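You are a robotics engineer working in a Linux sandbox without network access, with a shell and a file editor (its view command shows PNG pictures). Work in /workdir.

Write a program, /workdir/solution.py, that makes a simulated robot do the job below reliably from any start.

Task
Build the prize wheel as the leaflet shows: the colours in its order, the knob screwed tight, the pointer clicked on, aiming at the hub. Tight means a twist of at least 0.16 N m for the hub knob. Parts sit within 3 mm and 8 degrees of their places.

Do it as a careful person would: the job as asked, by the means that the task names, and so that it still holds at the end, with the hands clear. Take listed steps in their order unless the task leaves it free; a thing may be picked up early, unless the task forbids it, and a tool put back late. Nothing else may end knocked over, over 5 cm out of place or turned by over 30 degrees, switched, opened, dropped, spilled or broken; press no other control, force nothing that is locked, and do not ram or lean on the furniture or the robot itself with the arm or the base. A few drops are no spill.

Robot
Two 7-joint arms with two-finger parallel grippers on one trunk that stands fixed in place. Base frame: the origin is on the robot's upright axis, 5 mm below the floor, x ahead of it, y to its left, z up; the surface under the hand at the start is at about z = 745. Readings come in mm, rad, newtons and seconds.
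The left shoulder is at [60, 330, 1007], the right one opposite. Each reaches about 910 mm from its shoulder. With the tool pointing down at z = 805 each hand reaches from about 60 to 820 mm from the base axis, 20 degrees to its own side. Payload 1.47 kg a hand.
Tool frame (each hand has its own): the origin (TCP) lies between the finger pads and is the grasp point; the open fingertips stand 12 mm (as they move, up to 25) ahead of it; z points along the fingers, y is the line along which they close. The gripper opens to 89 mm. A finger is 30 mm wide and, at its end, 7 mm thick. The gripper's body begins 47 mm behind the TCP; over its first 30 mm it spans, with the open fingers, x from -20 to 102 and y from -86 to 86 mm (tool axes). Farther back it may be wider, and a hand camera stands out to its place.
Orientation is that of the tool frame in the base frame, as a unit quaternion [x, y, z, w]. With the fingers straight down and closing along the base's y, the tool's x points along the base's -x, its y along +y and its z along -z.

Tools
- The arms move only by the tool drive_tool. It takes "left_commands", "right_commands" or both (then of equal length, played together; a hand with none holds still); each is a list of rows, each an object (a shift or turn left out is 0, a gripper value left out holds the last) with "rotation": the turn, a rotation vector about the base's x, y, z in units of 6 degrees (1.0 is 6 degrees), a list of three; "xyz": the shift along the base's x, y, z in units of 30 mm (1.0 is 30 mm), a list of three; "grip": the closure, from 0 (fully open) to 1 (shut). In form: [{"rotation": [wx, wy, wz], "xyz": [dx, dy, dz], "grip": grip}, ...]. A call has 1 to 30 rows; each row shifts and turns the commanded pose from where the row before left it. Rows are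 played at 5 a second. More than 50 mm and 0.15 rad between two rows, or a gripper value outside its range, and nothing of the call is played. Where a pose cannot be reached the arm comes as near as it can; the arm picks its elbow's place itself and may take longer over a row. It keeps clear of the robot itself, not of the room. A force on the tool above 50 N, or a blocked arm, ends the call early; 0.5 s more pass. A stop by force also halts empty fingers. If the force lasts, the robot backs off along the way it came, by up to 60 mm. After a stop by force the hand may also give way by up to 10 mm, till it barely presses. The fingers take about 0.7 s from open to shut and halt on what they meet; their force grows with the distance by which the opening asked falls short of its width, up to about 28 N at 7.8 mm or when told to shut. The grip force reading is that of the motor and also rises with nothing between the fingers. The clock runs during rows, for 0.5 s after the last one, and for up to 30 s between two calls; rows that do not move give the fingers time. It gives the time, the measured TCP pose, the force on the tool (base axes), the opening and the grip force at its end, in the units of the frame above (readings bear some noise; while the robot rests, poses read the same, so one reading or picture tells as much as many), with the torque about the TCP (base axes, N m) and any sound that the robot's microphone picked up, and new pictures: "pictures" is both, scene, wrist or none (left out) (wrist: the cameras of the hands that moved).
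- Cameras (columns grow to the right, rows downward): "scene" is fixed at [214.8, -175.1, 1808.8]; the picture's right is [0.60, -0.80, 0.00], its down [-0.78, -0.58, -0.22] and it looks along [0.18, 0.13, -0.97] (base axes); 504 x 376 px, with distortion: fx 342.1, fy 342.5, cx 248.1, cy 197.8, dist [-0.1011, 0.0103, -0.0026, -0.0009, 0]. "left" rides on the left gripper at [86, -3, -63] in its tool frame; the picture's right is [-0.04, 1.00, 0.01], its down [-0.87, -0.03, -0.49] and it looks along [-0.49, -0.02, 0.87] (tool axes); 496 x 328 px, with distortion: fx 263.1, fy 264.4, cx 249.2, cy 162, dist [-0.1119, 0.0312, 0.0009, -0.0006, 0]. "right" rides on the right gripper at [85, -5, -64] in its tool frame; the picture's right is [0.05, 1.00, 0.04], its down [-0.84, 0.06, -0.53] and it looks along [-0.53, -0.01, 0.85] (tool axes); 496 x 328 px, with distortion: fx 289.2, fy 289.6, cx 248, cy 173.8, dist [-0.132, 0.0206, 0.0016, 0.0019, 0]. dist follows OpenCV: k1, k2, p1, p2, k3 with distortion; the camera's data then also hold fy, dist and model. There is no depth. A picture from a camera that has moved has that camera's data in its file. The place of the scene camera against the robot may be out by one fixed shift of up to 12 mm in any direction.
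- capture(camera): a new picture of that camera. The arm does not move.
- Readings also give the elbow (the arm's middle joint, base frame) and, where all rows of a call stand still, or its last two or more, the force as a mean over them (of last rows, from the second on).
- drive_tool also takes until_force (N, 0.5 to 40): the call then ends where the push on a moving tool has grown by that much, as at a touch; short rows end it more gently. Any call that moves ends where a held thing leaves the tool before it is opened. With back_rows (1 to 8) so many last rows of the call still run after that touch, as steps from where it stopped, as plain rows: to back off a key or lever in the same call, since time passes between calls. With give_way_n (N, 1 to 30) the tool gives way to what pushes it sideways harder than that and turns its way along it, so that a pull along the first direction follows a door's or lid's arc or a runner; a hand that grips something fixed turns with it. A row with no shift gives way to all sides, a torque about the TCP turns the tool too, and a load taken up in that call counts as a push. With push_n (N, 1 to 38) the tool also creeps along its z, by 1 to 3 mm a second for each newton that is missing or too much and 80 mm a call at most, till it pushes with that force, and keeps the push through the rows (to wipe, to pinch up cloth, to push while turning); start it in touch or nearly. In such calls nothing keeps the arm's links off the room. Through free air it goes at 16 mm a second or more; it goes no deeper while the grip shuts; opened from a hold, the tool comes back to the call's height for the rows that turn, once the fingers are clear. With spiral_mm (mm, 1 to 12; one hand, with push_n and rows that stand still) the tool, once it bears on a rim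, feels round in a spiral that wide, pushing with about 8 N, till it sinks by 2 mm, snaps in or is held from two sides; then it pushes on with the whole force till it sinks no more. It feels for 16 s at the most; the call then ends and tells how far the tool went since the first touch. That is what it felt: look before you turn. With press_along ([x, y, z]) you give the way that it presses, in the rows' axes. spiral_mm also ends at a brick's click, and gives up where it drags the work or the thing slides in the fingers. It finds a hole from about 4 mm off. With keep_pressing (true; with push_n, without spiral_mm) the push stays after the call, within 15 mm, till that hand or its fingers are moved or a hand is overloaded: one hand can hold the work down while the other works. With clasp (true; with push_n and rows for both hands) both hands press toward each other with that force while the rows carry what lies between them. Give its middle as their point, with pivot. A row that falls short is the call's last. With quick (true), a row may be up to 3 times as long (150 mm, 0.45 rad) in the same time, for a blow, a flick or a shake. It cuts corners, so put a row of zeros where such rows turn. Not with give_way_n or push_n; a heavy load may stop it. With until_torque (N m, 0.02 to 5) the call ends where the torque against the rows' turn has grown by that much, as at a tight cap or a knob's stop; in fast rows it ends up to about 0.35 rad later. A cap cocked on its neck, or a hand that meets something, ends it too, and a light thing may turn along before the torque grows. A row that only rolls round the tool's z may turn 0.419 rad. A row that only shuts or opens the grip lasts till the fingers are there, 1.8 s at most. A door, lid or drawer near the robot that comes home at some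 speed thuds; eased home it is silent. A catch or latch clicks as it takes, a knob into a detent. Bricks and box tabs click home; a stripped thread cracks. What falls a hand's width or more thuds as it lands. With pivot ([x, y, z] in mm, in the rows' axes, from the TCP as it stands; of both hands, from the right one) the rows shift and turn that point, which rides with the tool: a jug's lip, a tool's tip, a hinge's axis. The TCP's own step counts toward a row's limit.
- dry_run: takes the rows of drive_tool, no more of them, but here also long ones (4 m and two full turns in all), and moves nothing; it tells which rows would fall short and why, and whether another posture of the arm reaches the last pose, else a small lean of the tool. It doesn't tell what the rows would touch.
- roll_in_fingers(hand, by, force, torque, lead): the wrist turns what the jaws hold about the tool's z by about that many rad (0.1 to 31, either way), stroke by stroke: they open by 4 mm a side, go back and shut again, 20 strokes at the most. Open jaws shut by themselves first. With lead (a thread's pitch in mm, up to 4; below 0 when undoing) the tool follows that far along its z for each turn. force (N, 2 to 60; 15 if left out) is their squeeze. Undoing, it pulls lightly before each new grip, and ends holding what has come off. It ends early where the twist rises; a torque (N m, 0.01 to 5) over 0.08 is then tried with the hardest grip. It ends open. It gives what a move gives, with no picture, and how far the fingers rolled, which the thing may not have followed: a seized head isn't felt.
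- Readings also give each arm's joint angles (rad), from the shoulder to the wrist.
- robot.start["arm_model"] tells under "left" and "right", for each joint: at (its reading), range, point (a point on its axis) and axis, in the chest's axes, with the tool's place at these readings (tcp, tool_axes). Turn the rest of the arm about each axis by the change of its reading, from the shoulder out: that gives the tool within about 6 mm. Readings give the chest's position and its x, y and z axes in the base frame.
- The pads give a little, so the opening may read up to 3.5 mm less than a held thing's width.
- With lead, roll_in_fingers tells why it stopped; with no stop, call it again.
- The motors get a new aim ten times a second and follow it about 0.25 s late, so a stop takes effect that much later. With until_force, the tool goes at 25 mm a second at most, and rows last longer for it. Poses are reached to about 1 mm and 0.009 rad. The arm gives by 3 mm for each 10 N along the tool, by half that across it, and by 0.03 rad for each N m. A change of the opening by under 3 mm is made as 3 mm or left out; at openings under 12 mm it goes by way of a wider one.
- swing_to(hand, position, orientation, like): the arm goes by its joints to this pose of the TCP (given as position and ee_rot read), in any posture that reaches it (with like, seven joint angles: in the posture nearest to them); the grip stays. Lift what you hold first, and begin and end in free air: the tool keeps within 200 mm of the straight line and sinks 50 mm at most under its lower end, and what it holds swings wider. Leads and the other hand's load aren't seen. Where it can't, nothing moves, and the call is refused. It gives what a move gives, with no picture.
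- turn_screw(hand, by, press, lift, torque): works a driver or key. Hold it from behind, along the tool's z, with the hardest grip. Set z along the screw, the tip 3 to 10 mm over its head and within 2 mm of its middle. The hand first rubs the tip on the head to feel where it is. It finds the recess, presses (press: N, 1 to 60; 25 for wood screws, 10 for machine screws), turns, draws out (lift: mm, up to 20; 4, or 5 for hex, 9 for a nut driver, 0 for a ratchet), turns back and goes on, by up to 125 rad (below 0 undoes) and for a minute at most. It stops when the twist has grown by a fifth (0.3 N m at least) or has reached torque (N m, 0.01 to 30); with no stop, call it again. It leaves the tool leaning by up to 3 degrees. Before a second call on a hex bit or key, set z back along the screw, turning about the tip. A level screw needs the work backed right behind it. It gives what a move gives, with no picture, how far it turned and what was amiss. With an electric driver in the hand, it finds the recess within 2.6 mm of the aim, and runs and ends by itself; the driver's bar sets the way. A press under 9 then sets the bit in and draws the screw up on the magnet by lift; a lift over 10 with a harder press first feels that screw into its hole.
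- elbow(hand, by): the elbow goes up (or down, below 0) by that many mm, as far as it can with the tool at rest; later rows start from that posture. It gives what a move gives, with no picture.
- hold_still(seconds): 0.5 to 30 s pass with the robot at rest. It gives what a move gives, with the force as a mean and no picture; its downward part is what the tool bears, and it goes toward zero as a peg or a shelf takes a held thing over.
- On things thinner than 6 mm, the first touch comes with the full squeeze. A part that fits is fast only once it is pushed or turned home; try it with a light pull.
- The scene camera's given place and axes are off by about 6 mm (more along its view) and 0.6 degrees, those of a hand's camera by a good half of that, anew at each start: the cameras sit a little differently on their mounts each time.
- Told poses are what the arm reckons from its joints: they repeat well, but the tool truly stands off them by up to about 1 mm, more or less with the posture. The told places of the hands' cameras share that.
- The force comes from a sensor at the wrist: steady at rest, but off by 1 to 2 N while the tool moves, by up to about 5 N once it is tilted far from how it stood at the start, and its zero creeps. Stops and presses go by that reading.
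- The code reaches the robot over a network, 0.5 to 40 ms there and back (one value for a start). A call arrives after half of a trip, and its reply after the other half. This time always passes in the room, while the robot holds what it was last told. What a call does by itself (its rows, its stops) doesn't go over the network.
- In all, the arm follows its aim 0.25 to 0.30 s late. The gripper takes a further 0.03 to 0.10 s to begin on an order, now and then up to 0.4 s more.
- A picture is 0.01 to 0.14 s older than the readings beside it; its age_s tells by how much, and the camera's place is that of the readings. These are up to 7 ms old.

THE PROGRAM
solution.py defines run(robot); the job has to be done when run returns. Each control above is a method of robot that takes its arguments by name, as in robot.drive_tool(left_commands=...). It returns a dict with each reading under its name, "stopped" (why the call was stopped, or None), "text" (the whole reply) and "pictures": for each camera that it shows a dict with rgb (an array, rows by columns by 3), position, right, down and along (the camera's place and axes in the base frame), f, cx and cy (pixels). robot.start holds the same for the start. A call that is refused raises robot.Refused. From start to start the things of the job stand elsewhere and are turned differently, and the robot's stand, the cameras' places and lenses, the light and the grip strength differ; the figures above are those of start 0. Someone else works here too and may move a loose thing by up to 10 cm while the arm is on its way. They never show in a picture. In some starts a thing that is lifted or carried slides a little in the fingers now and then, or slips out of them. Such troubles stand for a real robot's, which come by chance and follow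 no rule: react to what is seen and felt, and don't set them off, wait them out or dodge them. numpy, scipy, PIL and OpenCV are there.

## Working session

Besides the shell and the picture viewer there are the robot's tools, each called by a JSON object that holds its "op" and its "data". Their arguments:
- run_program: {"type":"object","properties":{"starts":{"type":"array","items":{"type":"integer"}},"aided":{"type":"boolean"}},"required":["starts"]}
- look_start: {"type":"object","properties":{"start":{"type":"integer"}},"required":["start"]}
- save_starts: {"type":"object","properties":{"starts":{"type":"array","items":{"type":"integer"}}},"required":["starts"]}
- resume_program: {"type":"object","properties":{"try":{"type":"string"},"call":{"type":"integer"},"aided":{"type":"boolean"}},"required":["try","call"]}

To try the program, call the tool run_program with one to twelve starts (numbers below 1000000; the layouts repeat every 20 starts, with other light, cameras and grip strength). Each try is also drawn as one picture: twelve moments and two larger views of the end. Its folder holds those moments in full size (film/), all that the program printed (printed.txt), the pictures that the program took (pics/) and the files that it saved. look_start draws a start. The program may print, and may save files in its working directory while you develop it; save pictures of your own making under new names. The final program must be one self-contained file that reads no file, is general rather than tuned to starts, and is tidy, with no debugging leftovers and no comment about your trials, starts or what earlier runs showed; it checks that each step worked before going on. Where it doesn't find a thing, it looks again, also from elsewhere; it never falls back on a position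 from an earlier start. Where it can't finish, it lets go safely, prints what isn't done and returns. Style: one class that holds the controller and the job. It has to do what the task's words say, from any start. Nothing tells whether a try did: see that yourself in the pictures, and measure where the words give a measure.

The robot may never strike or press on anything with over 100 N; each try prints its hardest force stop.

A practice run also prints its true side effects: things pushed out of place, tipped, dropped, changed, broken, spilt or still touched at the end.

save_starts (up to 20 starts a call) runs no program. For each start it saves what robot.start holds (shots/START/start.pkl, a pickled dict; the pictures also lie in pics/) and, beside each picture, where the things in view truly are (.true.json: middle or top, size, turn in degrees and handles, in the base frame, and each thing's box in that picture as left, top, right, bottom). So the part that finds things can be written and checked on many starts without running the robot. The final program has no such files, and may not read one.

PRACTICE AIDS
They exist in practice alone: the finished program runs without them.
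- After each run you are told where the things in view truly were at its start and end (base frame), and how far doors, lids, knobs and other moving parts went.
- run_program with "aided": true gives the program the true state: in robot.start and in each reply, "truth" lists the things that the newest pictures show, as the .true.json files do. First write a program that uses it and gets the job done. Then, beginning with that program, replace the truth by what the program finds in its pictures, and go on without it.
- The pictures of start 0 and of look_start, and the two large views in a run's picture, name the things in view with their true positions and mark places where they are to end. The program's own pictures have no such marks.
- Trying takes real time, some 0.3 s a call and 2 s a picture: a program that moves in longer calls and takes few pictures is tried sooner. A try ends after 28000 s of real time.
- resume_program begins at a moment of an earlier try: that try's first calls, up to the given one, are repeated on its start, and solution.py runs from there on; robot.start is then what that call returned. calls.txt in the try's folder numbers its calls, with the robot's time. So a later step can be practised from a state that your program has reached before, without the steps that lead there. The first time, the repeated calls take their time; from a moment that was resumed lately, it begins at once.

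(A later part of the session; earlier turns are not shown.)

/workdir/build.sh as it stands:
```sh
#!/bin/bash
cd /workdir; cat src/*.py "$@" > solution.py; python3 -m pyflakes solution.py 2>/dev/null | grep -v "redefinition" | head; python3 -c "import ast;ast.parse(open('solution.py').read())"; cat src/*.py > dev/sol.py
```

```bash
cd /workdir && cat src/50_look.py
```

```text
    # ------------------------------------------------------------------ looking about

    def look(self, hand, point, distance, yaw=None, lean=(0, 0, 0), unlike=()):
        """A picture of a point, taken near the given yaw and lean, and from another side than some views."""
        point, options = np.array(point, float), []
        yaw = self.coordinates(hand)[6] if yaw is None else yaw
        outward, mount = unit(np.cross(point - self.shoulder[hand], UP)), self.mount(hand)
        for turn, stretch in product(all_round(24), radians(np.arange(-20, 41, 10))):
            attitude = frame(turn=lean + stretch * outward) @ spin(yaw + turn) @ FINGERS_DOWN
            ray = (attitude @ mount)[:3, :3] @ (0, -0.07, 1)
            pose = frame(point - distance * ray - (attitude @ mount)[:3, 3]) @ attitude
            if self.in_reach(hand, pose):
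                sameness = sum(max(0, 0.62 - norm(ray - unit(point - view.told[:3, 3]))) for view in unlike)
                covered = self.behind_leaflet(point + lathe([(15, 0)], sides=8), point - distance * ray).mean()
                options.append((3 * abs(stretch) + abs(self.coordinates(hand, pose)[6] - yaw) + 6 * sameness
                                + 30 * covered + self.strain(hand, pose), pose))
        for _, pose in sorted(options, key=lambda option: option[0]):
            points = self.hand_points(pose, FULL_OPENING)
            above_table = points[:, 2].min() > self.board + 25
            if above_table and self.clear_of_leaflet(points) and self.gap_to_parts(points) > 14:
                self.travel(hand, pose, opening=None if hand in self.held else FULL_OPENING)
                return self.capture(hand)
        raise RuntimeError(f"the {hand} hand cannot get a view of {point.round()}")

    def look_round(self, hand, point, distance, count=2):
        views = []
        for _ in range(count):
            views.append(self.look(hand, point, distance, unlike=views))
        return views

    def scan(self, hand, sweep):
        """Views of the hand's side of the table; each sweep looks from other places."""
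        side, swing = SIDE[hand], spin(radians((0, 35, -35)[sweep]))
        stations = [(400, 380), (600, 420), (600, 160), (400, 100)]
        return [self.look(hand, (x + 50 * sweep, side * y, self.board), 375, side * np.pi / 2 + yaw_of(swing),
                          carry(swing, (-side * radians(20), 0, 0))) for x, y in stations]

    def note_leads(self, hand, views):
        """Notes where the views show the hand's loose parts."""
        grounds = [self.ground_map(view, self.board + 7) for view in views]
        loose = [name for name in TINTS if hand_for(name) == hand and name not in self.built]
        for name in loose:
            self.poses.pop(name, None)
        if hand == "right":
            wedges = self.distinct([seen for name in loose for seen in self.spot(name, grounds) if seen.score > 0.4])
            wedges = wedges[:len(loose)]
            gaps = np.array([self.tint_gap(seen.tint, name) for seen in wedges for name in loose])
            for wedge, colour in zip(*linear_sum_assignment(gaps.reshape(-1, len(loose)) ** 2)):
                self.poses[loose[colour]] = wedges[wedge].pose
                self.tints[loose[colour]] = (wedges[wedge].tint + TINTS[loose[colour]][0]) / 2
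        for name in loose:
            sightings = self.spot(name, grounds)[:3]
            if sightings:
                self.poses[name], self.leads[name] = sightings[0].pose, [seen.at for seen in sightings]

    def calibrate(self, hand):
        """Finds the camera's true place on the hand, the kit's size and the stand from views all round it."""
        side, centre = SIDE[hand], carry(self.poses["stand"], (0, 15, 30))
        heading, views = bearing(centre - self.shoulder[hand]), []
        for yaw, aside, inward, distance in ((100, 0, -5, 350), (35, 0, 12, 190), (125, 20, -5, 180),
                                             (215, 0, -22, 190), (300, -20, -5, 180), (250, 0, -10, 320)):
            lean = carry(spin(heading), radians([side * aside, inward, 0]))
            views.append(self.look(hand, centre, distance, heading + side * radians(yaw), lean))
        stand = make_body("stand", self.poses["stand"], (20, 20, 10, 1e-4, 1e-4, 0.3))
        self.fit([stand], views[::5], 14)
        for reach in (16, 6):
            self.fit([stand], views, reach, calibrate=True)
        if stand.score < 0.65:
            self.camera_error[hand] = np.eye(4)
            return False
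        self.poses["stand"], self.board, self.size_slack = stand.pose, stand.pose[2, 3], 0.002
        return True

    def survey(self):
        """Finds the stand, calibrates both cameras on it, reads the leaflet and notes the loose parts."""
        for sweep in range(3):
            views, sightings = {hand: self.scan(hand, sweep) for hand in SIDE}, []
            for view, self.size in product(views["left"][2:] + views["right"][2:], (0.98, 1.1, 1.04)):
                sightings += self.spot("stand", [self.ground_map(view, self.board + 7)])
            for seen in self.distinct(sightings)[:2]:
                self.poses["stand"], self.size, self.size_slack = seen.pose, 1.04, 0.05
                if self.calibrate("right") and self.calibrate("left"):
                    self.read_leaflet()
                    for hand in SIDE:
                        self.note_leads(hand, views[hand])
                    return
        raise RuntimeError("the stand was not found")

    def first_guesses(self, name, seen):
        """Ways in which a part may lie on the line of sight on which it was spotted."""
        upright, heights = spin(yaw_of(seen.pose)), [self.board + 9, self.board - 1]
        if norm((seen.at - self.poses["stand"][:3, 3])[:2]) < 135:
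            heights += [self.board + 27, self.board + 45, seen.at[2]]
        guesses = [(height, upright) for height in heights]
        guesses += [(height + 7, frame(turn=carry(spin(turn), (0.3, 0, 0))) @ upright)
                    for height, turn in product(heights[1::2], all_round(6))]
        guesses += [(height, spin(turn) @ upright @ rest)
                    for height, turn, rest in product(heights, all_round(8), RESTS.get(name, [])[:2])]
        ray = (seen.at - seen.eye) / (seen.at - seen.eye)[2]
        return [frame(seen.at + ray * (height - seen.at[2])) @ guess @ frame(-self.core_of(name, np.eye(4)))
                for height, guess in guesses]

    def shows_bore(self, pose, view):
        """Whether the middle of the knob's foot is darker than the rest of it."""
        rings = self.project(view, [carry(pose, lathe([(radius * self.size, 0)])) for radius in (2, 8)])
        bore, foot = np.median(sample(view.smooth, rings).sum(2), axis=1)
        return bore < 0.4 * foot

    def best_fit(self, name, poses, views, tilt, reaches=(11, 8, 4)):
        """The best of the fits that start from some poses; tilt is how far they may tip."""
        kind, slack, behind = kind_of(name), (8, 8, 6, tilt, tilt, 0.4), list(self.wheel_bodies().values())
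        for reach in reaches:
            bodies = [self.fit([make_body(kind, pose, slack)], views, reach, behind) for pose in poses]
            for body in bodies:
                above_table = self.corners_of(name, body.pose)[:, 2].min() > self.board - 16
                body.score *= above_table * min(1, body.seen / (2.2 * self.shapes[kind].radius * len(views)))
                if name == "knob" and quarter_turns(body.pose) == 2:
                    body.score *= 1.3 if all(self.shows_bore(body.pose, view) for view in views) else 0.7
            bodies.sort(key=lambda body: -body.score)
            poses = [body.pose for body in bodies[:5]]
            poses += [pose @ twin for pose in poses[:2] for twin in LOOKS_ALIKE.get(name, [])]
        return bodies[0]

    def fit_loose(self, name, seen, views):
        """The pose that suits the views best; unless it is clearly tilted, a part is taken to lie on a level top."""
        free = self.best_fit(name, self.first_guesses(name, seen), views, 0.2)
        middle = frame(self.core_of(name, free.pose), (bearing(free.pose[:3, 1]) - np.pi / 2) * UP)
        rests = [spin(turn) @ rest for turn in all_round(12) for rest in RESTS[name]] if name in RESTS else [np.eye(4)]
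        guesses = [middle @ rest @ frame(-self.core_of(name, np.eye(4))) for rest in rests]
        level = self.best_fit(name, guesses, views, 1e-4, (7, 6, 4))
        free = self.best_fit(name, [free.pose, level.pose], views, 0.2, (5, 4))
        return level if level.score > free.score - 0.04 else free

    def note_ledge(self, name, view):
        """Notes the way across the board's edge, where a low part lies close beside it."""
        ground = self.ground_map(view, self.board)
        about = (ground.at - self.poses[name][:3, 3]) @ (1, 1j, 0)
        about, edges = about[abs(about) < 60], ground.edges[abs(about) < 60]

        def edge_length(angle):
            turn = np.exp(-1j * angle)
            lines, _ = np.histogram((about * turn).real, np.arange(15, 43, 3), weights=(edges * turn ** 2).real)
            return lines.max() * MAP_PITCH

        angle = max(all_round(90), key=edge_length)
        low = name in RESTS and self.core_of(name, self.poses[name])[2] < self.board + 3
        self.ledge = spin(angle)[:3, 0] * (low and edge_length(angle) > 55)

    def accept(self, name, body, view):
        """Takes a fit for the part's pose, if it is good enough."""
        if body.score < 0.58:
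            return False
        self.poses[name], self.leads[name] = body.pose, [self.core_of(name, body.pose)]
        self.note_ledge(name, view)
        return True

    def examine(self, hand, name, point):
        """Locates a loose part near a point from two sides, or from three if in doubt; false where it isn't there."""
        views, extra = [], 40 * (name == "disc")
        for distance, within in ((200, 140), (155, 30)):
            views.append(self.look(hand, point, distance + extra, unlike=views))
            sightings = [seen for seen in self.spot(name, [self.ground_map(views[-1], point[2])])
                         if norm(seen.at - point) < within]
            if not sightings:
                return False
            seen = max(sightings, key=lambda seen: seen.score - norm(seen.at - point) / 600)
            point = seen.at
        body = self.fit_loose(name, seen, views)
        if body.score < 0.72:
            body = self.fit_loose(name, seen, [*views, self.look(hand, point, 155 + extra, unlike=views)])
        return self.accept(name, body, views[-1])

    def find_leaning_disc(self, hand):
        """Locates a fallen disc that leans on the axle or on the post."""
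        views, guesses = self.look_round(hand, carry(self.poses["stand"], (0, 20, 60)), 320, 3), []
        for top, span, turn in product(((0, 0, 72), (0, POST_OUT, 56)), (105, 130, 160), all_round(18)):
            guesses.append(self.poses["stand"] @ frame(self.size * np.array(top), turn * UP)
                           @ frame(turn=(0, np.arcsin(top[2] / span), 0)) @ frame((self.size * (span - 89), 0, 0)))
        return self.accept("disc", self.best_fit("disc", guesses, views, 0.2, (14, 12, 8, 4)), views[-1])

    def find_tumbled_wedge(self, hand, name, point):
        """Locates a wedge that stands on edge or lies across something."""
        point = np.r_[point[:2], self.board + 35]
        for distance in (320, 190):
            views = self.look_round(hand, point, distance, 3)
            plates = self.match_colour(name, point, views)
            if not plates:
                return False
            point = plates[0][:3, 3]
        guesses = [plate @ twin for plate in plates for twin in PLATE_TWINS if tilt_of(plate @ twin) < radians(115)]
        return self.accept(name, self.best_fit(name, guesses, views, 0.2, (16, 11, 8, 4)), views[-1])

    def find(self, name):
        hand, fallen_disc = hand_for(name), name == "disc" and name not in self.poses
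        for sweep in range(4):
            if sweep:
                self.note_leads(hand, self.scan(hand, sweep - 1))
            if fallen_disc and self.find_leaning_disc(hand):
                return
            on_wheel = carry(self.hub(), (0, 0, 46 if "disc" in self.built else 27))
            points = [*self.leads[name], on_wheel]
            if any(self.examine(hand, name, point) for point in points):
                return
            if name in COLOURS and self.find_tumbled_wedge(hand, name, points[0]):
                return
        raise RuntimeError(f"the {name} was not found")

    # ------------------------------------------------------------------ the leaflet

    def place_leaflet(self, view):
        """Places the leaflet by the two drawings of the finished wheel, where many hues meet."""
        ground = self.ground_map(view, self.board + 30)
        a, b = tint_of(ground.rgb).transpose(2, 0, 1)[:2]
        mean_a, mean_b, aa, bb, ab = (cv2.GaussianBlur(field, (0, 0), 9) for field in (a, b, a * a, b * b, a * b))
        variety = np.maximum((aa - mean_a ** 2) * (bb - mean_b ** 2) - (ab - mean_a * mean_b) ** 2, 0) ** 0.25
        cells, best = list(map(tuple, peaks(variety * ground.valid, 0.22, 31))), -np.inf
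        for left, right in product(cells, cells):
            across, middle = ground.at[left] - ground.at[right], (ground.at[left] + ground.at[right]) / 2
            yaw = bearing(across) - np.pi / 2
            score = min(variety[left], variety[right]) - abs(norm(across) - 196) / 400 - middle[0] / 4000
            if abs(norm(across) - 196) < 28 and abs(yaw) < radians(30) and score > best:
                best, pose = score, frame(middle, yaw * UP) @ frame((-28, 0, -40))
                self.leaflet = Record(pose=pose, middle=middle, planes=[ConvexHull(carry(pose, EASEL)).equations],
                                      drawing=frame(ground.at[right], yaw * UP) @ SHEET)
        return best > -np.inf

    def read_colours(self, view, wheel, radius):
        """The colours of a wheel's six sectors, clockwise from its y axis."""
        patch = [(r * np.sin(a), r * np.cos(a), 0) for r in np.linspace(0.5, 0.85, 8) * radius
                 for a in np.linspace(-0.3, 0.3, 9)]
        pixels = self.project(view, [carry(wheel @ spin(-k * np.pi / 3), patch) for k in range(6)])
        tints = tint_of(np.median(sample(view.smooth, pixels), axis=1))[:, :2]
        known = np.array([TINTS[name][0][:2] for name in COLOURS])
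        tints, known = tints - tints.mean(0), known - known.mean(0)
        order = linear_sum_assignment(tints @ known.T, maximize=True)[1]
        likeness = (tints * known[order]).sum() / (norm(tints) * norm(known) + 1e-9)
        return [COLOURS[k] for k in order] if likeness > 0.9 else []

    def read_drawing(self, view):
        """The order in the drawing of the wheel from above."""
        grid = np.arange(-60.0, 61.0)
        image, valid = self.flatten(view, self.leaflet.drawing, grid, grid)
        ink = valid & (norm(np.log((image + 8) / (np.median(image, axis=(0, 1)) + 8)), axis=2) > 0.4)
        ink = cv2.morphologyEx(ink.astype(np.uint8), cv2.MORPH_CLOSE, np.ones((5, 5), np.uint8))
        _, radius, _, (column, row) = cv2.minMaxLoc(cv2.distanceTransform(ink, cv2.DIST_L2, 5))
        wheel = self.leaflet.drawing @ frame((grid[column], grid[row], 0))
        return self.read_colours(view, wheel, radius) if 21 < radius < 35 else []

    def read_leaflet(self):
        """Reads the order of the colours until two pictures agree."""
        for aside in (40, -120, 180):
            if not self.place_leaflet(self.look("left", (740, aside, self.board + 70), 470, 0.1, (0, -0.35, 0))):
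                continue
            readings = []
            for distance in (340, 270, 300):
                view = self.look("left", self.leaflet.middle, distance, yaw_of(self.leaflet.pose))
                readings.append(self.place_leaflet(view) and self.read_drawing(view))
                if readings[-1] and readings.count(readings[-1]) > 1:
                    self.order = readings[-1]
                    return
        raise RuntimeError("the leaflet could not be read")
```

```bash
cd /workdir && sed -n 1,290p src/60_wheel.py
```

```text
    # ------------------------------------------------------------------ the wheel

    def hub(self):
        """The stand's pose; once the disc hides its foot, the disc tells best where the axle is."""
        stand = self.poses["stand"]
        if "disc" not in self.built:
            return stand
        axle = np.r_[self.poses["disc"][:2, 3], self.board]
        return frame(axle, (bearing(carry(stand, (0, POST_OUT * self.size, 0)) - axle) - np.pi / 2) * UP)

    def seats(self, name):
        """The poses in which a part is in its place."""
        if name in COLOURS:
            return [self.poses["disc"] @ pocket(self.order.index(name), self.size)]
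        if name == "pointer":
            pin = carry(self.poses["stand"], self.size * np.array([0, POST_OUT, POINTER_SEAT]))
            return [frame(pin, yaw_of(self.hub()) * UP)]
        height, count = {"ring": (BASE_TOP, 12), "disc": (BASE_TOP + RING_HEIGHT, 6), "knob": (KNOB_SEAT, 12)}[name]
        return [raised(self.hub(), self.size * height) @ spin(turn) for turn in all_round(count)]

    def note_built(self, name):
        """Counts a part as built; the wedges become a part of the disc's shape."""
        self.built.append(name)
        wedges = [carry(pocket(index), solid) for index, colour in enumerate(self.order) if colour in self.built
                  for solid in KIT["wedge"]["solids"]]
        self.shapes["disc"] = self.make_shape(**dict(KIT["disc"], solids=KIT["disc"]["solids"] + wedges))

    def wheel_bodies(self):
        return {name: make_body(name, self.poses[name], (1.5, 1.5, 0.4, 1e-4, 1e-4, 0.03))
                for name in self.built if name not in COLOURS}

    def track_wheel(self, views, reach, *parts):
        """Fits parts together with the stand and the disc; false where the upper one in view is not in its place."""
        self.poses["stand"] = self.hub()
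        bodies = self.wheel_bodies()
        large = {name: bodies.pop(name) for name in ("stand", "disc") if name in bodies}
        self.fit([*parts, *large.values()], views, reach, list(bodies.values()))
        in_view = [name for name, body in large.items() if body.seen > 60]
        shown = {name: large[name].pose for name in in_view if large[name].score > 0.55}
        self.poses.update(shown)
        self.poses.update({name: self.seats(name)[0] for name in self.built if name not in large})
        return any(name in shown for name in in_view[-1:])

    def count_pockets(self, view):
        """Turns the disc's pose by whole pockets until its wedges are where the view shows their colours."""
        disc = self.poses["disc"]
        faces = self.project(view, [carry(disc @ pocket(index, self.size), WEDGE_FACE) for index in range(6)])
        tints = tint_of(np.median(sample(view.smooth, faces), axis=1), view.light)
        gaps = [sum(min(self.tint_gap(tint, colour), 6) for tint, colour in zip(np.roll(tints, -first, 0), self.order)
                    if colour in self.built) + 1.5 * (first > 0) for first in range(6)]
        self.poses["disc"] = disc @ spin(-np.argmin(gaps) * np.pi / 3)

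    def find_wheel(self, hand):
        """Finds the wheel anew, in case it was pushed or spun."""
        name, views, known = "disc" if "disc" in self.built else "stand", [], self.poses
        for _ in range(3):
            middle = self.core_of(name, known[name])
            views.append(self.look(hand, middle, 320, unlike=views))
            ground = self.ground_map(views[-1], middle[2])
            outline, turns, _ = self.match_outline(ground, name)
            cell = np.unravel_index(np.argmax(outline * (norm(ground.at - middle, axis=2) < 140)), outline.shape)
            self.poses = known | {part: frame(ground.at[cell] - middle) @ known[part] for part in self.built}
            self.poses[name] = self.poses[name] @ spin(wrap(turns[cell] - yaw_of(known[name]), np.pi / 3))
            if name == "disc" and hand not in self.held:
                self.count_pockets(views[-1])
            if self.track_wheel(views, 10) and self.track_wheel(views, 5):
                return
            self.poses = known

    def inspect(self, name):
        """Looks at a part's place from two sides and measures the part there; false where it doesn't show."""
        point = (self.seats(name)[0][:3, 3] + carry(self.poses["stand"], (0, 30, 50))) / 2
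        views, parts = self.look_round(hand_for(name), point, 190), []
        for turn, reach in product((-0.4, 0.4, 0) if name == "pointer" else (0,), (8, 4)):
            parts.append(make_body(kind_of(name), self.seats(name)[0] @ spin(turn), (3, 3, 3, 0.04, 0.04, 0.1)))
            self.track_wheel(views, reach, parts[-1])
        part = max(parts, key=lambda part: part.score)
        self.poses[name], self.leads[name] = part.pose, [self.core_of(name, part.pose)]
        return part.score > 0.55

    def turn_off_seat(self, name):
        return yaw_of(inv(self.seats(name)[0]) @ self.poses[name])

    def is_seated(self, name):
        if not self.inspect(name):
            return False
        pose, seat = self.poses[name], self.seats(name)[0]
        shift = norm(self.core_of(name, pose) - self.core_of(name, seat))
        rise = abs(self.corners_of(name, pose) - self.corners_of(name, seat))[:, 2].max()
        return max(shift, rise) < SEAT_TOLERANCE and (name in PERIOD or abs(self.turn_off_seat(name)) < TURN_TOLERANCE)

    # ------------------------------------------------------------------ taking and putting

    def grips(self, name):
        """Ways to grip a part: the tool's pose and the point between the pads, both in the part's frame."""
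        width, floor, top = self.size * np.array(HOLD[kind_of(name)])
        turns, foot = (90, 270) if name == "pointer" else range(0, 360, 15), np.eye(4)
        if name == "pointer" and quarter_turns(self.poses[name]):
            up = self.poses[name][2, :3]
            roll = np.arctan2(up[1], abs(up[0]))
            foot = (frame((0, 0, 8.3 * self.size), (0, np.sign(up[0]) * np.pi / 2, 0)) @ frame(turn=(-roll, 0, 0))
                    @ frame((0, -10.5, -8.6 * self.size)))
            floor = 1.3
        grips, height = [], min(top - 2, floor + 8)
        for turn, lean, cant in product(radians(turns), radians(np.arange(-40, 41, 8)), (0, -0.22, 0.22)):
            sine, cosine = abs(np.sin(lean)), np.cos(lean)
            depth = (height - floor - max(9 * sine, 15 * sine - 6 * cosine)) / cosine - abs(cant) * (width / 2 + 7)
            hold = foot @ frame(height * UP, turn * UP) @ frame(turn=(0, lean, 0)) @ frame(turn=(cant, 0, 0))
            if depth > 1 or not cant:
                grips.append(make_grip(hold, depth, width, abs(lean) + 8 * abs(cant), top - floor - 5))
        return grips

    def crowding(self, name, pose, opening):
        """How near the hand comes to other parts and the leaflet; infinite where it would meet that or the table."""
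        points = self.hand_points(pose, opening)
        gap, room = self.gap_to(self.leaflet.planes, points), self.gap_to_parts(points, but=name)
        if gap < -5 or carry(pose, HAND_BODY)[:, 2].min() < self.board + 10:
            return np.inf
        return max(0, 2 - room) + max(0, LEAFLET_GAP - gap) + CRAMPED * (room < -1.5 or gap < LEAFLET_GAP)

    def choose_grip(self, hand, name, grips, targets, limit=np.inf):
        """The best grip that suits both where the part lies and one of the targets, with that target's index."""
        options, yaw, best = [], self.coordinates(hand)[6], None
        for grip in grips:
            pose = self.poses[name] @ grip.pose
            if self.in_reach(hand, pose):
                _, y, z = (np.reshape(self.blocked, (-1, 3, 3)) * pose[:3, :3]).sum(1).T ** 2
                like_blocked = sum(y + 3 * y ** 30 * (1 + z ** 30))
                cost = (3 * grip.lean + self.strain(hand, pose) + 0.1 * abs(self.coordinates(hand, pose)[6] - yaw)
                        + 4 * abs(pose[2, 1]) + 6 * abs(self.ledge @ pose[:3, 1]) + like_blocked)
                options += [(cost + self.strain(hand, goal) + 0.05 * norm(goal[:3, 0] - pose[:3, 0]), grip, index)
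                            for index, goal in enumerate(targets @ grip.pose) if self.in_reach(hand, goal)]
        for cost, grip, index in sorted(options, key=lambda option: option[0]):
            if cost >= limit:
                break
            for pose in (self.poses[name], targets[index]):
                cost += self.crowding(name, pose @ grip.pose, grip.width + PLAY)
            if cost < limit:
                limit, best = cost, (grip, index)
        return best

    def close_on(self, hand, name, pose, grip):
        """Shuts the fingers on a part, which then lies centred and square between them."""
        self.set_opening(hand, 0)
        if abs(self.opening(hand) - grip.width + 0.8) > 3:
            raise RuntimeError(f"the fingers shut to {self.opening(hand)} mm, which is not the {name}")
        inside = inv(self.tool(hand)) @ pose
        middle, axis = carry(inside, grip.middle), inside[:3, 2]
        square = (0, np.sign(axis[1]), 0) if abs(axis[1]) > 0.7 else unit(axis * (1, 0, 1))
        inside = frame(middle * (1, 0, 1), np.cross(axis, square)) @ frame(-middle) @ inside
        self.held[hand] = Record(name=name, pose=inside, width=self.opening(hand))
        self.poses.pop(name, None)

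    def grasp(self, hand, name, grip):
        """Brings the fingers down round a part, narrower if they meet something, and shuts them; gives the way up."""
        goal = self.poses[name] @ grip.pose
        up = unit(UP - goal[2, 1] * goal[:3, 1])
        self.blocked.append(goal[:3, :3])
        self.travel(hand, frame((grip.spare + 16) * up) @ goal, opening=grip.width + PLAY)
        self.settle(hand, frame((grip.spare + 14) * up) @ goal)
        self.move(hand, goal, step=3, until_force=4)
        if (self.tool(hand) - goal)[2, 3] < 3:
            self.blocked.pop()
        else:
            self.set_opening(hand, grip.width + 6)
            self.move(hand, goal, step=3, until_force=4)
        if (self.tool(hand) - goal)[2, 3] > grip.spare:
            raise RuntimeError(f"the fingers met something beside the {name}")
        if self.now["stopped"]:
            self.move(hand, raised(self.aim[hand], 0.8))
        self.close_on(hand, name, self.poses[name], grip)
        return up

    def take(self, hand, name, grip):
        pose = self.poses[name]
        up = self.grasp(hand, name, grip)
        if not self.move(hand, frame(12 * up) @ self.aim[hand], step=5, until_force=8):
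            self.release(hand)
            raise RuntimeError(f"the {name} did not come up")
        if tilt_of(pose) < 0.05 and pose[2, 3] < self.board + 4:
            self.vacated[kind_of(name)].append(np.r_[self.core_of(name, pose)[:2], pose[2, 3]])
        self.clicked, self.blocked, self.ledge = False, [], np.zeros(3)

    def grip_in_place(self, hand, name, grips=None):
        choice = self.choose_grip(hand, name, grips or self.grips(name), [self.poses[name]])
        if not choice:
            raise RuntimeError(f"the {name} lies out of reach")
        return choice[0]

    def turn_in_place(self, name, pivot, angle):
        """Takes hold of a part on the wheel and turns it about an upright axis."""
        hand, pose = hand_for(name), self.poses[name]
        self.grasp(hand, name, self.grip_in_place(hand, name))
        self.poses[name] = pose
        self.move(hand, *arc(self.aim[hand], pivot, angle), until_force=6)
        self.release(hand)

    def carry_to(self, hand, pose):
        """Brings the held part to a pose."""
        held = self.held[hand]
        corners, goal = self.corners_of(held.name, held.pose), pose @ inv(held.pose)
        self.travel(hand, goal, hang=max(28, *(-(corners @ tool[2, :3]).min() for tool in (self.aim[hand], goal))))

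    def release(self, hand):
        """Lets go, and draws the hand up."""
        self.held.pop(hand, None)
        if self.opening(hand) > 3:
            self.set_opening(hand, self.opening(hand) + 12)
        self.move(hand, raised(self.tool(hand), 30), step=15)

    def spare_places(self, hand, name, attitude):
        """Free poses for a part that a hand and its own hand reach: beside the stand, or where its like lay."""
        beside, kind = frame(self.poses["stand"][:3, 3]) @ spin(yaw_of(self.leaflet.pose)), kind_of(name)
        spots = carry(beside, block((10, -30, 50), np.outer(range(135, 280, 20), (1, -1)).ravel(), [0]))
        rest = frame(-np.r_[self.core_of(name, attitude)[:2], self.corners_of(name, attitude)[:, 2].min()]) @ attitude
        outline = self.size * self.shapes[kind].at[::3]

        def cost(place):
            above = frame(place[:3, 3]) @ FINGERS_DOWN
            short = sum(max(0, 40 - self.wrist_room(arm, above)[0]) for arm in (hand, hand_for(name)))
            return short / 5 + max(0, 14 - self.gap_to_parts(carry(place, outline), but=name))

        places = [frame(spot, turn * UP) @ rest for spot in [*spots, *self.vacated[kind]] for turn in all_round(8)]
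        return sorted(places, key=cost)[:32]

    def set_down(self, hand, pose):
        held = self.held[hand]
        self.carry_to(hand, raised(pose, 14))
        self.settle(hand, raised(pose, 14) @ inv(held.pose), within=3)
        self.move(hand, raised(pose, -13) @ inv(held.pose), step=2, until_force=4)
        self.poses[held.name] = self.tool(hand) @ held.pose
        self.leads[held.name] = [self.core_of(held.name, self.poses[held.name])]
        self.release(hand)

    def pick_for(self, name, targets, suits=lambda grip: True):
        """Picks a part up so that it can go to one of the targets, by way of a spare place if need be."""
        hand = hand_for(name)
        for _ in range(3):
            grips = list(filter(suits, self.grips(name)))
            choice = self.choose_grip(hand, name, grips, targets, CRAMPED)
            if choice:
                self.take(hand, name, choice[0])
                return choice[1]
            grips = [grip for grip in grips if any(self.in_reach(hand, target @ grip.pose) for target in targets)]
            places = [place for place in self.spare_places(hand, name, nearest_rest(name, self.poses[name]))
                      if any(self.strain(hand, place @ grip.pose) < 0.2 for grip in grips)]
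            choice = places and self.choose_grip(hand, name, self.grips(name), places[:24])
            if not choice:
                break
            self.take(hand, name, choice[0])
            self.set_down(hand, places[choice[1]])
            self.find(name)
        raise RuntimeError(f"the {name} lies out of reach")

    def put_aside(self, hand):
        """Lays the held part on a spare place, on the face that is turned away from the hand."""
        held = self.held[hand]

        def cost(place):
            tool = place @ inv(held.pose)
            return self.strain(hand, tool) + self.crowding(held.name, tool, held.width + PLAY)

        rest = nearest_rest(held.name, FINGERS_DOWN @ held.pose)
        self.set_down(hand, min(self.spare_places(hand, held.name, rest), key=cost))

    def tip_over(self, hand, name):
        """Turns a part that lies on the wrong face by most of a quarter turn; it settles by the rest."""
        pose, width, middle = self.poses[name], HOLD[name][0], (0, 0, np.mean(HOLD[name][1:]))
        heading = bearing(-pose[:3, 2])
        if name == "pointer":
            heading, width, middle = bearing(pose[:3, 0]), POINTER_LENGTH, POINTER_MIDDLE
        level = inv(pose) @ frame(carry(pose, self.size * np.array(middle)), heading * UP)
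        grips = [make_grip(level @ frame(turn=(0, -lean, 0)) @ spin(turn), 3, width * self.size)
                 for lean in radians(np.arange(15, 56, 5)) for turn in (0, np.pi)]
        places = self.spare_places(hand, name, frame(turn=(0, radians(72), 0)) @ inv(level))
        choice = self.choose_grip(hand, name, grips, places)
        if choice:
            self.take(hand, name, choice[0])
            self.set_down(hand, places[choice[1]])
            return
        grips += [make_grip(level @ frame(turn=(0, lean, 0)) @ spin(turn), 3, width * self.size)
                  for lean in radians(np.arange(-10, 41, 10)) for turn in (0, np.pi)]
        self.take(hand, name, self.grip_in_place(hand, name, grips))
        self.put_aside(hand)

    def stand_pointer_up(self):
        """The left hand lifts the lying pointer by its ends; the right takes it from its top and stands it down."""
        sides = (1, -1)
        meetings = [frame((430, 0, self.board + 200), (np.pi / 4, 0, 0)) @ spin(side * np.pi / 2) for side in sides]
        index = self.pick_for("pointer", meetings, lambda grip: -0.2 < grip.pose[1, 2] < 0.15)
```

```bash
cd /workdir && sed -n 291,540p src/60_wheel.py; cat src/99_run.py; cat tmp/pr.py; cat dev/log.py; cat dev/res.py
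```

```text
        side = sides[index]
        self.carry_to("left", meetings[index])
        self.fit_held("left", self.capture("left"), 8)
        hold = frame(self.size * np.add(POINTER_MIDDLE, (-2 * side, 0, 0)), (side < 0) * np.pi * UP)
        pose, grip = self.tool("left") @ self.held["left"].pose, make_grip(hold, 5.5, POINTER_LENGTH * self.size)
        goal = pose @ grip.pose
        self.reach("right", goal @ frame((0, 0, -110)), goal @ frame((0, 0, -32)), opening=grip.width + PLAY)
        self.reach("right", goal, step=5, until_force=5)
        self.close_on("right", "pointer", pose, grip)
        self.set_opening("left", self.held.pop("left").width + 10)
        self.reach("left", self.aim["left"] @ frame((0, 0, -90)), step=20)
        self.put_aside("right")

    # ------------------------------------------------------------------ fitting parts

    def fit_held(self, hand, view, reach):
        """Measures how the part lies in the fingers, where it may have slid; true where the wheel shows too."""
        held, kind = self.held[hand], kind_of(self.held[hand].name)
        firm, sag = (1.5, 0.3, 0.3, 0.005, 0.01, 0.05), 0.14 if kind == "wedge" else 0.01
        behind = list(self.wheel_bodies().values())
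        stayed = self.fit([make_body(kind, held.pose, firm, held=True)], [view], 8, behind)
        guesses = [frame((20 + slide) * UP, (0, tilt, 0)) @ frame(-20 * UP) @ held.pose
                   for slide in (2, 5, 8) for tilt in (0, -sag, sag)]
        slid = max((self.fit([make_body(kind, pose, (0.2, 0.3, 4, 0.005, sag, 0.1), held=True)], [view], 9, behind)
                    for pose in guesses), key=lambda body: body.score)
        moved = norm((stayed.pose - held.pose)[:3, 3]) > 2 and (slid.pose - held.pose)[2, 3] > 0
        has_slid = slid.score > stayed.score + (-0.05 if moved else 0.1)
        part = make_body(kind, slid.pose if has_slid else held.pose, firm, held=True)
        shown = self.track_wheel([view], reach, part)
        if part.score < 0.45:
            raise RuntimeError(f"the {held.name} no longer lies in the fingers as it did")
        held.pose = part.pose
        return shown

    def line_up(self, hand, name, index):
        """Holds the part just over its place; gives the tool's pose with the part in that place."""
        hover = ENTRY[kind_of(name)] * self.size + 6
        self.carry_to(hand, raised(self.seats(name)[index], max(hover + 18, 50)))
        for reach in (8, 4):
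            if not self.fit_held(hand, self.capture(hand), reach) and name != "disc":
                raise RuntimeError("the wheel is not where it was")
            goal = self.seats(name)[index] @ inv(self.held[hand].pose)
            self.settle(hand, raised(goal, hover))
        return goal

    def lower(self, hand, goal, force, beyond=1.5):
        """Lowers the tool to the goal or until it bears on something; gives the height that is left."""
        left = self.aim[hand][2, 3] - goal[2, 3]
        self.move(hand, raised(self.aim[hand], -left - beyond), step=2.5, until_force=force)
        return self.tool(hand)[2, 3] - goal[2, 3]

    def slip_on(self, hand, goal, short):
        """Lowers a part over the axle or the pin until it is at most so far short, feeling for the hole."""
        for _ in range(3):
            if self.lower(hand, goal, 5) < short:
                return
            self.play(hand, [{"xyz": [0, 0, 0]}] * 3, push_n=6, spiral_mm=3, press_along=(-UP).tolist())
            self.aim[hand] = self.tool(hand)
        raise RuntimeError(f"the {self.held[hand].name} did not go on")

    def sink_in(self, hand, goal):
        """Lowers a wedge into its pocket; where it catches on the rim or a rib, tries a little to each side."""
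        held = self.held[hand]
        for x, y in ((0, 0), (0, -1.2), (0, 1.2), (1, 0), (-1, 0)):
            shifted = goal @ frame(held.pose[:3, :2] @ (x, y))
            if x or y:
                self.move(hand, raised(self.aim[hand], 7))
                self.settle(hand, raised(shifted, (self.aim[hand] - goal)[2, 3]))
            if self.lower(hand, shifted, 4, beyond=0) < 2.4:
                return
        raise RuntimeError(f"the {held.name} did not sink into its pocket")

    def press(self, hand, force):
        """Bears down step by step up to a force or a click, and yields to forces from the side."""
        for _ in range(32):
            push = np.subtract(self.now[hand + "_force"], self.unloaded)
            if self.clicked or push[2] > force or norm(push) > PRESS_LIMIT:
                return
            self.shift(hand, np.r_[np.clip(push[:2] / 8, -1, 1), -np.clip((force - push[2]) / 5, 1, 3)])

    def screw_knob(self, hand):
        """Starts the thread with half a turn in one grip, then rolls the knob tight."""
        self.press(hand, 3)
        knob, room = self.aim[hand] @ self.held.pop(hand).pose, self.now[hand + "_joint angles"][6] + JOINT_END
        self.move(hand, *arc(self.aim[hand], knob, -np.clip(room, 0.1, np.pi)), push_n=3, until_torque=0.3)
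        for _ in range(6):
            self.now = self.robot.roll_in_fingers(hand=hand, by=25, force=25, torque=KNOB_TORQUE, lead=THREAD_PITCH)
            self.aim[hand] = self.tool(hand)
            if self.now["stopped"]:
                break
        if "torque" not in (self.now["stopped"] or ""):
            raise RuntimeError(f"the knob did not come tight ({self.now['stopped']})")

    def aim_pointer(self):
        """Turns the pointer on its pin until it aims at the hub."""
        for _ in range(4):
            if not (self.inspect("pointer") and self.is_on_spindle("pointer")):
                raise RuntimeError("the pointer is not on its pin")
            if abs(self.turn_off_seat("pointer")) < TURN_TOLERANCE / 2:
                return
            self.turn_in_place("pointer", self.poses["pointer"], -self.turn_off_seat("pointer"))
        raise RuntimeError("the pointer does not aim at the hub")

    def click_pointer(self, hand):
        """Presses the pointer home with the shut fingertips: flat on its top, or else with their edge on its axis.

        Where it sits cocked on the pin, a little sway under the load sets it straight.
        """
        above, poses = carry(self.poses["pointer"], (HOLD["pointer"][2] * self.size + 7) * UP), []
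        outward = frame(above, bearing(above - self.shoulder[hand]) * UP)
        for lean, turn in product(radians((0, 6, 12, 20, 30, 40)), all_round(4)):
            pose = outward @ frame(turn=(0, -lean, 0)) @ spin(turn) @ FINGERS_DOWN
            poses.append(pose @ frame(np.r_[np.sign(pose[2, :2].round(3)) * FINGERTIP_EDGE, -fingertip(0)]))
        goal = min(poses, key=lambda pose: 6 * tilt_of(pose @ FINGERS_DOWN) + self.strain(hand, pose)
                   + self.crowding("pointer", pose, 0) + CRAMPED * (not self.in_reach(hand, pose)))
        self.travel(hand, goal, opening=0)
        self.settle(hand, goal)
        self.press(hand, CLICK_FORCE)
        for sway in np.repeat((-1.0, 1.0, 1.0, -1.0), 4):
            if not self.clicked:
                self.shift(hand, sway * outward[:3, 0])
        self.release(hand)
        if not self.clicked:
            raise RuntimeError("the pointer did not click")

    def is_on_spindle(self, name):
        """Whether the knob or the pointer is already on its way down the axle or the pin."""
        *aside, height = (self.poses[name] - self.seats(name)[0])[:3, 3]
        return name in ("knob", "pointer") and norm(aside) < 3 and abs(height) < {"knob": 10, "pointer": 7}[name]

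    def bring_to_seat(self, hand, name):
        """Carries a part to its place and lowers it."""
        index = self.pick_for(name, self.seats(name), lambda grip: name != "knob" or not grip.lean)
        if name == "knob":
            goals = self.seats(name) @ inv(self.held[hand].pose)
            index = np.argmax([self.coordinates(hand, goal)[6] - 5 * self.strain(hand, goal) for goal in goals])
        goal = self.line_up(hand, name, index)
        if name in COLOURS:
            self.sink_in(hand, goal)
        elif name == "ring":
            self.slip_on(hand, raised(goal, RING_SLIDE), 1)
        else:
            self.slip_on(hand, goal, {"knob": ENTRY["knob"] * self.size - 1.2, "pointer": 7}.get(name, 4))

    def align_disc(self):
        """Turns the disc by a peg until the first colour lies at the pointer's post."""
        for _ in range(5):
            turn = -np.clip(self.turn_off_seat("disc"), -1, 1)
            if abs(turn) < 0.75 * TURN_TOLERANCE:
                return
            nearest = min(self.order, key=lambda colour: norm(self.poses[colour][:3, 3] - self.shoulder["right"]))
            self.turn_in_place(nearest, self.hub(), turn)
            self.poses["disc"] = self.poses["disc"] @ spin(turn)
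            self.find_wheel("right")

    def find_upright(self, hand, name):
        """Finds a part and, if it lies on another face, stands it up."""
        for _ in range(5):
            self.find(name)
            if name not in RESTS or not quarter_turns(self.poses[name]):
                return
            if name == "pointer" and quarter_turns(self.poses[name]) == 1:
                self.stand_pointer_up()
            else:
                self.tip_over(hand, name)
        raise RuntimeError(f"the {name} does not stand upright")

    def put_in_place(self, name):
        hand = hand_for(name)
        if name == "pointer":
            self.align_disc()
        self.find_upright(hand, name)
        if not self.is_on_spindle(name):
            self.bring_to_seat(hand, name)
        elif name == "knob":
            self.grasp(hand, name, self.grip_in_place(hand, name, [grip for grip in self.grips(name) if not grip.lean]))
        if name == "knob":
            self.screw_knob(hand)
        self.release(hand)
        if name == "pointer" and not self.clicked:
            self.aim_pointer()
            self.click_pointer(hand)

    def free_hands(self):
        """After a setback: draws the hands back and puts aside what is still held."""
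        for hand in ("right", "left"):
            self.aim[hand], held = self.tool(hand), self.held.get(hand)
            if not held or self.opening(hand) < held.width - 4:
                self.set_opening(hand, self.opening(hand) + 12)
                if self.held.pop(hand, None):
                    self.leads[held.name].insert(0, np.r_[self.aim[hand][:2, 3], self.board + 10])
            way = UP if self.aim[hand][2, 3] < self.board + 150 else -self.aim[hand][:3, 2]
            self.move(hand, frame(70 * way) @ self.aim[hand], step=5, until_force=15)
        for hand in list(self.held):
            self.find_wheel(hand)
            self.put_aside(hand)

    def install(self, name):
        for attempt in range(ATTEMPTS):
            try:
                if attempt:
                    self.free_hands()
                    self.find_wheel(hand_for(name))
                self.put_in_place(name)
                if not self.is_seated(name):
                    self.find_wheel(hand_for(name))
                    if not self.is_seated(name):
                        raise RuntimeError(f"the {name} is not in its place yet")
                self.note_built(name)
                return
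            except (RuntimeError, self.robot.Refused) as setback:
                print(setback)
        self.free_hands()
        raise RuntimeError(f"the {name} could not be fitted")

    def check_colours(self):
        """Reads the colours off the finished wheel."""
        face, views = raised(self.poses["disc"], (POCKET_FLOOR + WEDGE_FACE[0, 2]) * self.size), []
        for _ in range(3):
            views.append(self.look("left", face[:3, 3], 300, unlike=views))
            if self.read_colours(views[-1], face, PEG_OUT * self.size) == self.order:
                return
        raise RuntimeError("the colours on the wheel do not read as in the leaflet")

    def run(self):
        try:
            for hand in SIDE:
                self.capture(hand)
                self.unwind(hand)
            self.survey()
            for name in ["ring", "disc", "knob", *self.order, "pointer"]:
                self.install(name)
            self.check_colours()
            print("the wheel is built:", ", ".join(self.order))
        except (RuntimeError, self.robot.Refused) as trouble:
            print(f"{trouble}; not fitted:", ", ".join(name for name in TINTS if name not in self.built) or "nothing")
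        for hand in SIDE:
            if hand in self.held:
                self.move(hand, raised(self.aim[hand], self.board - self.aim[hand][2, 3]), step=8, until_force=4)
                self.release(hand)
            self.park(hand)


def run(robot):
    PrizeWheelJob(robot).run()
from dump import *
def measure(j,pose,v):
    face=sample(v.smooth,j.project(v,carry(pose,j.size*WEDGE_FACE))[None])[0]
    return np.percentile(norm(np.diff(np.log(face+8),axis=0),axis=1),70)
up=[];down=[]
for d in sorted(glob.glob('runs/02[267]_*')+glob.glob('runs/036_*')):
    j,V,F,S=load(d[5:])
    for f in F:
        if f.tag!='loose' or f.name not in COLOURS or f.bodies[0].score<0.58: continue
        vs=[V[i] for i in f.views]; prep(j,vs); t=vs[-1].truth[f.name+' prize wedge']['tilt']
        (down if t>100 else up).append((np.round(np.mean([measure(j,f.bodies[0].pose,v) for v in vs]),3),np.round([measure(j,f.bodies[0].pose,v) for v in vs],3).tolist(),d[5:],f.name,t))
up.sort(); print(len(up),np.percentile([u[0] for u in up],[5,50,95]))
for u in up[:5]+sorted(down): print(u)

import pickle, time, traceback
np.set_printoptions(precision=1,suppress=True,linewidth=200)
NAMES={'stand':'wheel stand','disc':'wheel disc','ring':'bearing ring','knob':'hub knob','pointer':'wheel pointer'}
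NAMES.update({c:c+' prize wedge' for c in ('red','orange','yellow','green','blue','purple')})
def true_size(T): return (T['wheel disc']['size'][0]/176+T['wheel stand']['size'][1]/191.5)/2
def true_centre(name):
    return {'stand':(0,26.1,36),'disc':(0,0,15.4),'ring':(0,0,5.9),'knob':(0,0,10.7),'pointer':(0,-10.2,8.6)}.get(name,(0,-21,13.1))
def true_pose(T,name):
    t=T[NAMES[name]]
    return frame(t['centre'],(0,0,radians(t['yaw'])))@frame(-np.array(true_centre(name))*true_size(T))
def true_leaflet(T):
    L=T['wheel leaflet']; return frame(L['centre'][:2]+[L['foot_top_z'][0]],(0,0,radians(L['yaw']+90)))@frame((-95*L['size'][0]/396,0,0))
def true_error(T,name,pose):
    t=T[NAMES[name]]; per={'disc':60,'ring':1e-6,'knob':1e-6}.get(name,360)
    return np.r_[carry(pose,np.array(true_centre(name))*true_size(T))-t['centre'],wrap(np.degrees(bearing(pose[:3,0]))-t['yaw'],per),np.degrees(tilt_of(pose))-t['tilt']]
def print(*a,**k):
    import builtins; builtins.print(*a,**k)
    if 'file' not in k: JOB[0].log('SETBACK' if 'is built' not in str(a[0]) else 'DONE',*a)
JOB=[None]
class Spy:
    def __init__(s,r,j): s.r=r; s.j=j; s.start=r.start; s.Refused=r.Refused
    def __getattr__(s,n):
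        def call(**k):
            j=s.j; j.calls+=1; r=getattr(s.r,n)(**k)
            for x in r.get('truth') or []: j.T[x['name']]=x
            if n!='capture':
                h=k.get('hand') or ('left' if 'left_commands' in k else 'right')
                ex=[l[:150] for l in r['text'].split('\n') if not l.startswith(('left_','right_','chest','t:','truth','pictures','left joints','right joints','stops so far'))]
                o={a:b for a,b in k.items() if 'commands' not in a}
                if ex or o: j.log('   ',n,h,o,r[h+'_position'],'F',r[h+'_force'],'M',r[h+'_torque'][2],'w',r[h+'_grip_width'],[e.replace("the force on the tool changed by as much as was asked; the commanded pose now lies on the row's line, as far along as","FORCE") for e in ex])
            return r
        return call
class Dev(PrizeWheelJob):
    def __init__(s,robot):
        s.T={x['name']:x for x in robot.start.get('truth') or []}; s.calls=0; s.f=open('log.txt','w'); s.views=[]; s.fits=[]; s.states={}; JOB[0]=s
        super().__init__(Spy(robot,s))
    def log(s,*a): print('[%d %.0f]'%(s.calls,s.now['t']),*a,file=s.f,flush=True)
    def err(s,n,pose):
        try: return true_error(s.T,n,pose)
        except KeyError: return pose[:3,3]
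    def capture(s,h):
        v=super().capture(h); v.truth={n:s.T[n] for n in s.T if n in NAMES.values()}; v.id=len(s.views); v.call=s.calls; c=Record(**v.__dict__); del c.smooth,c.free; c.rgb=cv2.imencode('.jpg',v.rgb,[cv2.IMWRITE_JPEG_QUALITY,98,cv2.IMWRITE_JPEG_SAMPLING_FACTOR,cv2.IMWRITE_JPEG_SAMPLING_FACTOR_444])[1]; s.views.append(c); return v
    def fit(s,bodies,views,reach=8.0,behind=(),calibrate=False):
        r=super().fit(bodies,views,reach,behind,calibrate); s.last=Record(bodies=bodies,views=[v.id for v in views],behind=behind,reach=reach); return r
    def keep(s,tag,n):
        s.last.tag=tag; s.last.name=n; s.fits.append(s.last); return 'f%d'%(len(s.fits)-1)
    def calibrate(s,h):
        r=super().calibrate(h); s.log('calib',h,r,s.keep('calib','stand'),'%.2f size %.3f'%(s.last.bodies[0].score,s.size),s.err('stand',s.poses['stand']),steps_of(s.camera_error[h])[:3]); return r
    def fit_loose(s,n,seen,views):
        b=super().fit_loose(n,seen,views); s.last.bodies=[b]; s.log('loose',n,s.keep('loose',n),'%.2f'%b.score,'tilt %.0f'%np.degrees(tilt_of(b.pose)),s.err(n,b.pose)); return b
    def track_wheel(s,views,reach,*parts):
        r=super().track_wheel(views,reach,*parts); part=s.last.bodies[0]; d=steps_between(part.guess,part.pose); d[3:]*=57.3
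        s.log('held' if part.held else 'seat',s.cur,s.keep('held' if part.held else 'seat',s.cur),'d',d,*['| %s %.2f n%d %s'%(b.kind,b.score,b.seen,s.err(s.cur if b is part and parts else b.kind,place_of(b,views[-1]))) for b in s.last.bodies]); return r
    def take(s,h,n,g):
        s.log('take',n,'lean %.0f'%np.degrees(g.lean),'yaw %.0f'%np.degrees(s.coordinates(h,s.poses[n]@g.pose)[6]),'w %.1f'%g.width); super().take(h,n,g)
    def screw_knob(s,h):
        g=lambda:[s.T.get(NAMES[n],{}).get('yaw') for n in ('stand','disc')]
        a=g(); super().screw_knob(h); s.robot.capture(camera='scene'); s.robot.capture(camera=h); s.log('SCREWED yaw',a,g())
    def shift(s,h,d): super().shift(h,d); s.log('press',s.now[h+'_position'],s.now[h+'_force'])
    def lower(s,*a,**k): r=super().lower(*a,**k); s.log('lowered',s.cur,'%.1f'%r); return r
    def find_wheel(s,h): s.log('FIND WHEEL',h); super().find_wheel(h)
    def unwind(s,h):
        q=s.now[h+'_joint angles']; super().unwind(h); s.log('UNWIND' if s.calls>8 else 'unwind',h,q,s.now[h+'_joint angles'])
    def scan(s,h,k): s.log('scan',h,k); return super().scan(h,k)
    def set_down(s,h,p): s.log('SET DOWN',h,p[:3,3]); return super().set_down(h,p)
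    def free_hands(s): return super().free_hands()
    def state(s): return pickle.dumps({k:v for k,v in s.__dict__.items() if k not in ('robot','f','views','fits','states','shapes','now','last')})
    def install(s,n):
        s.cur=n; s.log('== install',n); s.states[n]=s.state(); super().install(n)
    def dump(s):
        import resource; s.log('rss',resource.getrusage(0).ru_maxrss//1024,'cpu %.0f'%time.process_time())
        pickle.dump((s.views,s.fits,s.states,s.state()),open('dump.pkl','wb'))
def run(robot):
    j=Dev(robot)
    try: j.run()
    finally: j.dump()

def run(robot):
    """resumes run 027 right after a deliberate wedge drop"""
    import glob
    j=Dev(robot); t=robot.start['t']
    d,n=min([(abs(t-a),(d,n)) for a,d,n in ((761,81,'blue'),(539,82,'red'),(1283,82,'blue'),(927,83,'red'),(432,86,'blue'))])[1]
    T=j.T; j.__dict__.update(pickle.loads(pickle.load(open(f'/workdir/runs/027_start{d}/dump.pkl','rb'))[2][n])); j.T.update(T)
    j.note_built(j.built.pop()); j.cur=n; j.poses.pop(n); j.held['right']=Record(name=n,width=12,pose=np.eye(4))
    j.aim={h:j.tool(h) for h in SIDE}
    try:
        j.free_hands(); j.find_wheel('right'); j.install(n)
    except RuntimeError as e: print(e)
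    finally: j.dump()
```

```bash
cd /workdir && cat dev/dump.py && ./build.sh && grep -n "loose\|SETBACK\|== install" runs/036_start93/log.txt | cut -c1-170 | sed -n 1,60p
```

```text
from data import *
def load(d):
    views,fits,states,state=pickle.load(open(f'/workdir/runs/{d}/dump.pkl','rb'))
    s=int(d.split('start')[1]); j=job(s%20); j.__dict__.update(pickle.loads(state))
    for v in views: v.rgb=cv2.imdecode(v.rgb,1)
    return j,views,fits,states
def show_fit(j,V,f,zoom=0,size=(480,360),pad=25):
    vs=[V[i] for i in f.views]; prep(j,vs)
    return [overlay(j,f.bodies,v,size,f.behind,pad,zoom) for v in vs]
15:[61 106] == install ring
18:[67 124] loose ring f2 0.84 tilt 0 [0.  0.  0.2 0.  0. ]
32:[86 162] == install disc
34:[91 169] loose disc f7 0.95 tilt 0 [-0.3  0.5 -0.2  0.2  0. ]
48:[112 219] == install knob
51:[118 229] loose knob f12 0.93 tilt 0 [-0.8  1.1 -0.1 -0.   0. ]
68:[150 395] == install purple
71:[157 409] loose purple f17 0.85 tilt 0 [-0.2  0.5 -0.3  0.1  0. ]
85:[178 446] == install yellow
88:[184 456] loose yellow f22 0.89 tilt 10 [ 0.8  0.4  0.6 -0.2 -0.2]
100:[209 493] == install blue
103:[215 503] loose blue f27 0.88 tilt 10 [0.3 0.6 0.4 0.4 0.3]
109:[222 518] SETBACK the right hand was held up (stopped in row 6 (right hand): the held thing left the tool; the commanded pose is now the measured one)
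117:[235 538] loose blue f30 0.39 tilt 22 [  -6.1    0.5   14.7 -179.6 -126.6]
119:[238 546] loose blue f31 0.33 tilt 23 [  -6.4    0.3   15.4 -178.1 -125.6]
127:[263 590] SETBACK the fingers shut to 0.0 mm, which is not the blue
134:[275 612] loose blue f34 0.68 tilt 31 [  -9.6    2.2   16.   179.6 -117.7]
136:[278 618] loose blue f35 0.67 tilt 31 [  -9.6    2.1   15.9  179.7 -117.6]
140:[284 634] SETBACK the fingers shut to 0.0 mm, which is not the blue
147:[296 656] loose blue f38 0.68 tilt 31 [  -9.4    2.3   15.8  179.7 -117.7]
149:[299 662] loose blue f39 0.68 tilt 31 [  -9.4    2.2   15.8  179.7 -117.7]
153:[310 682] SETBACK the fingers shut to 0.0 mm, which is not the blue
160:[322 703] loose blue f42 0.68 tilt 31 [  -9.5    2.2   15.6  179.7 -117.8]
162:[325 709] loose blue f43 0.67 tilt 31 [  -9.5    2.2   15.8  179.8 -117.7]
166:[331 724] SETBACK the fingers shut to 0.0 mm, which is not the blue
173:[343 746] loose blue f46 0.67 tilt 31 [  -9.6    2.2   15.6  179.6 -117.7]
175:[346 751] loose blue f47 0.66 tilt 31 [  -9.6    2.2   15.7  179.7 -117.7]
179:[354 768] SETBACK the fingers shut to 0.0 mm, which is not the blue
182:[358 777] SETBACK the blue could not be fitted; not fitted: red, orange, green, blue, pointer
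```

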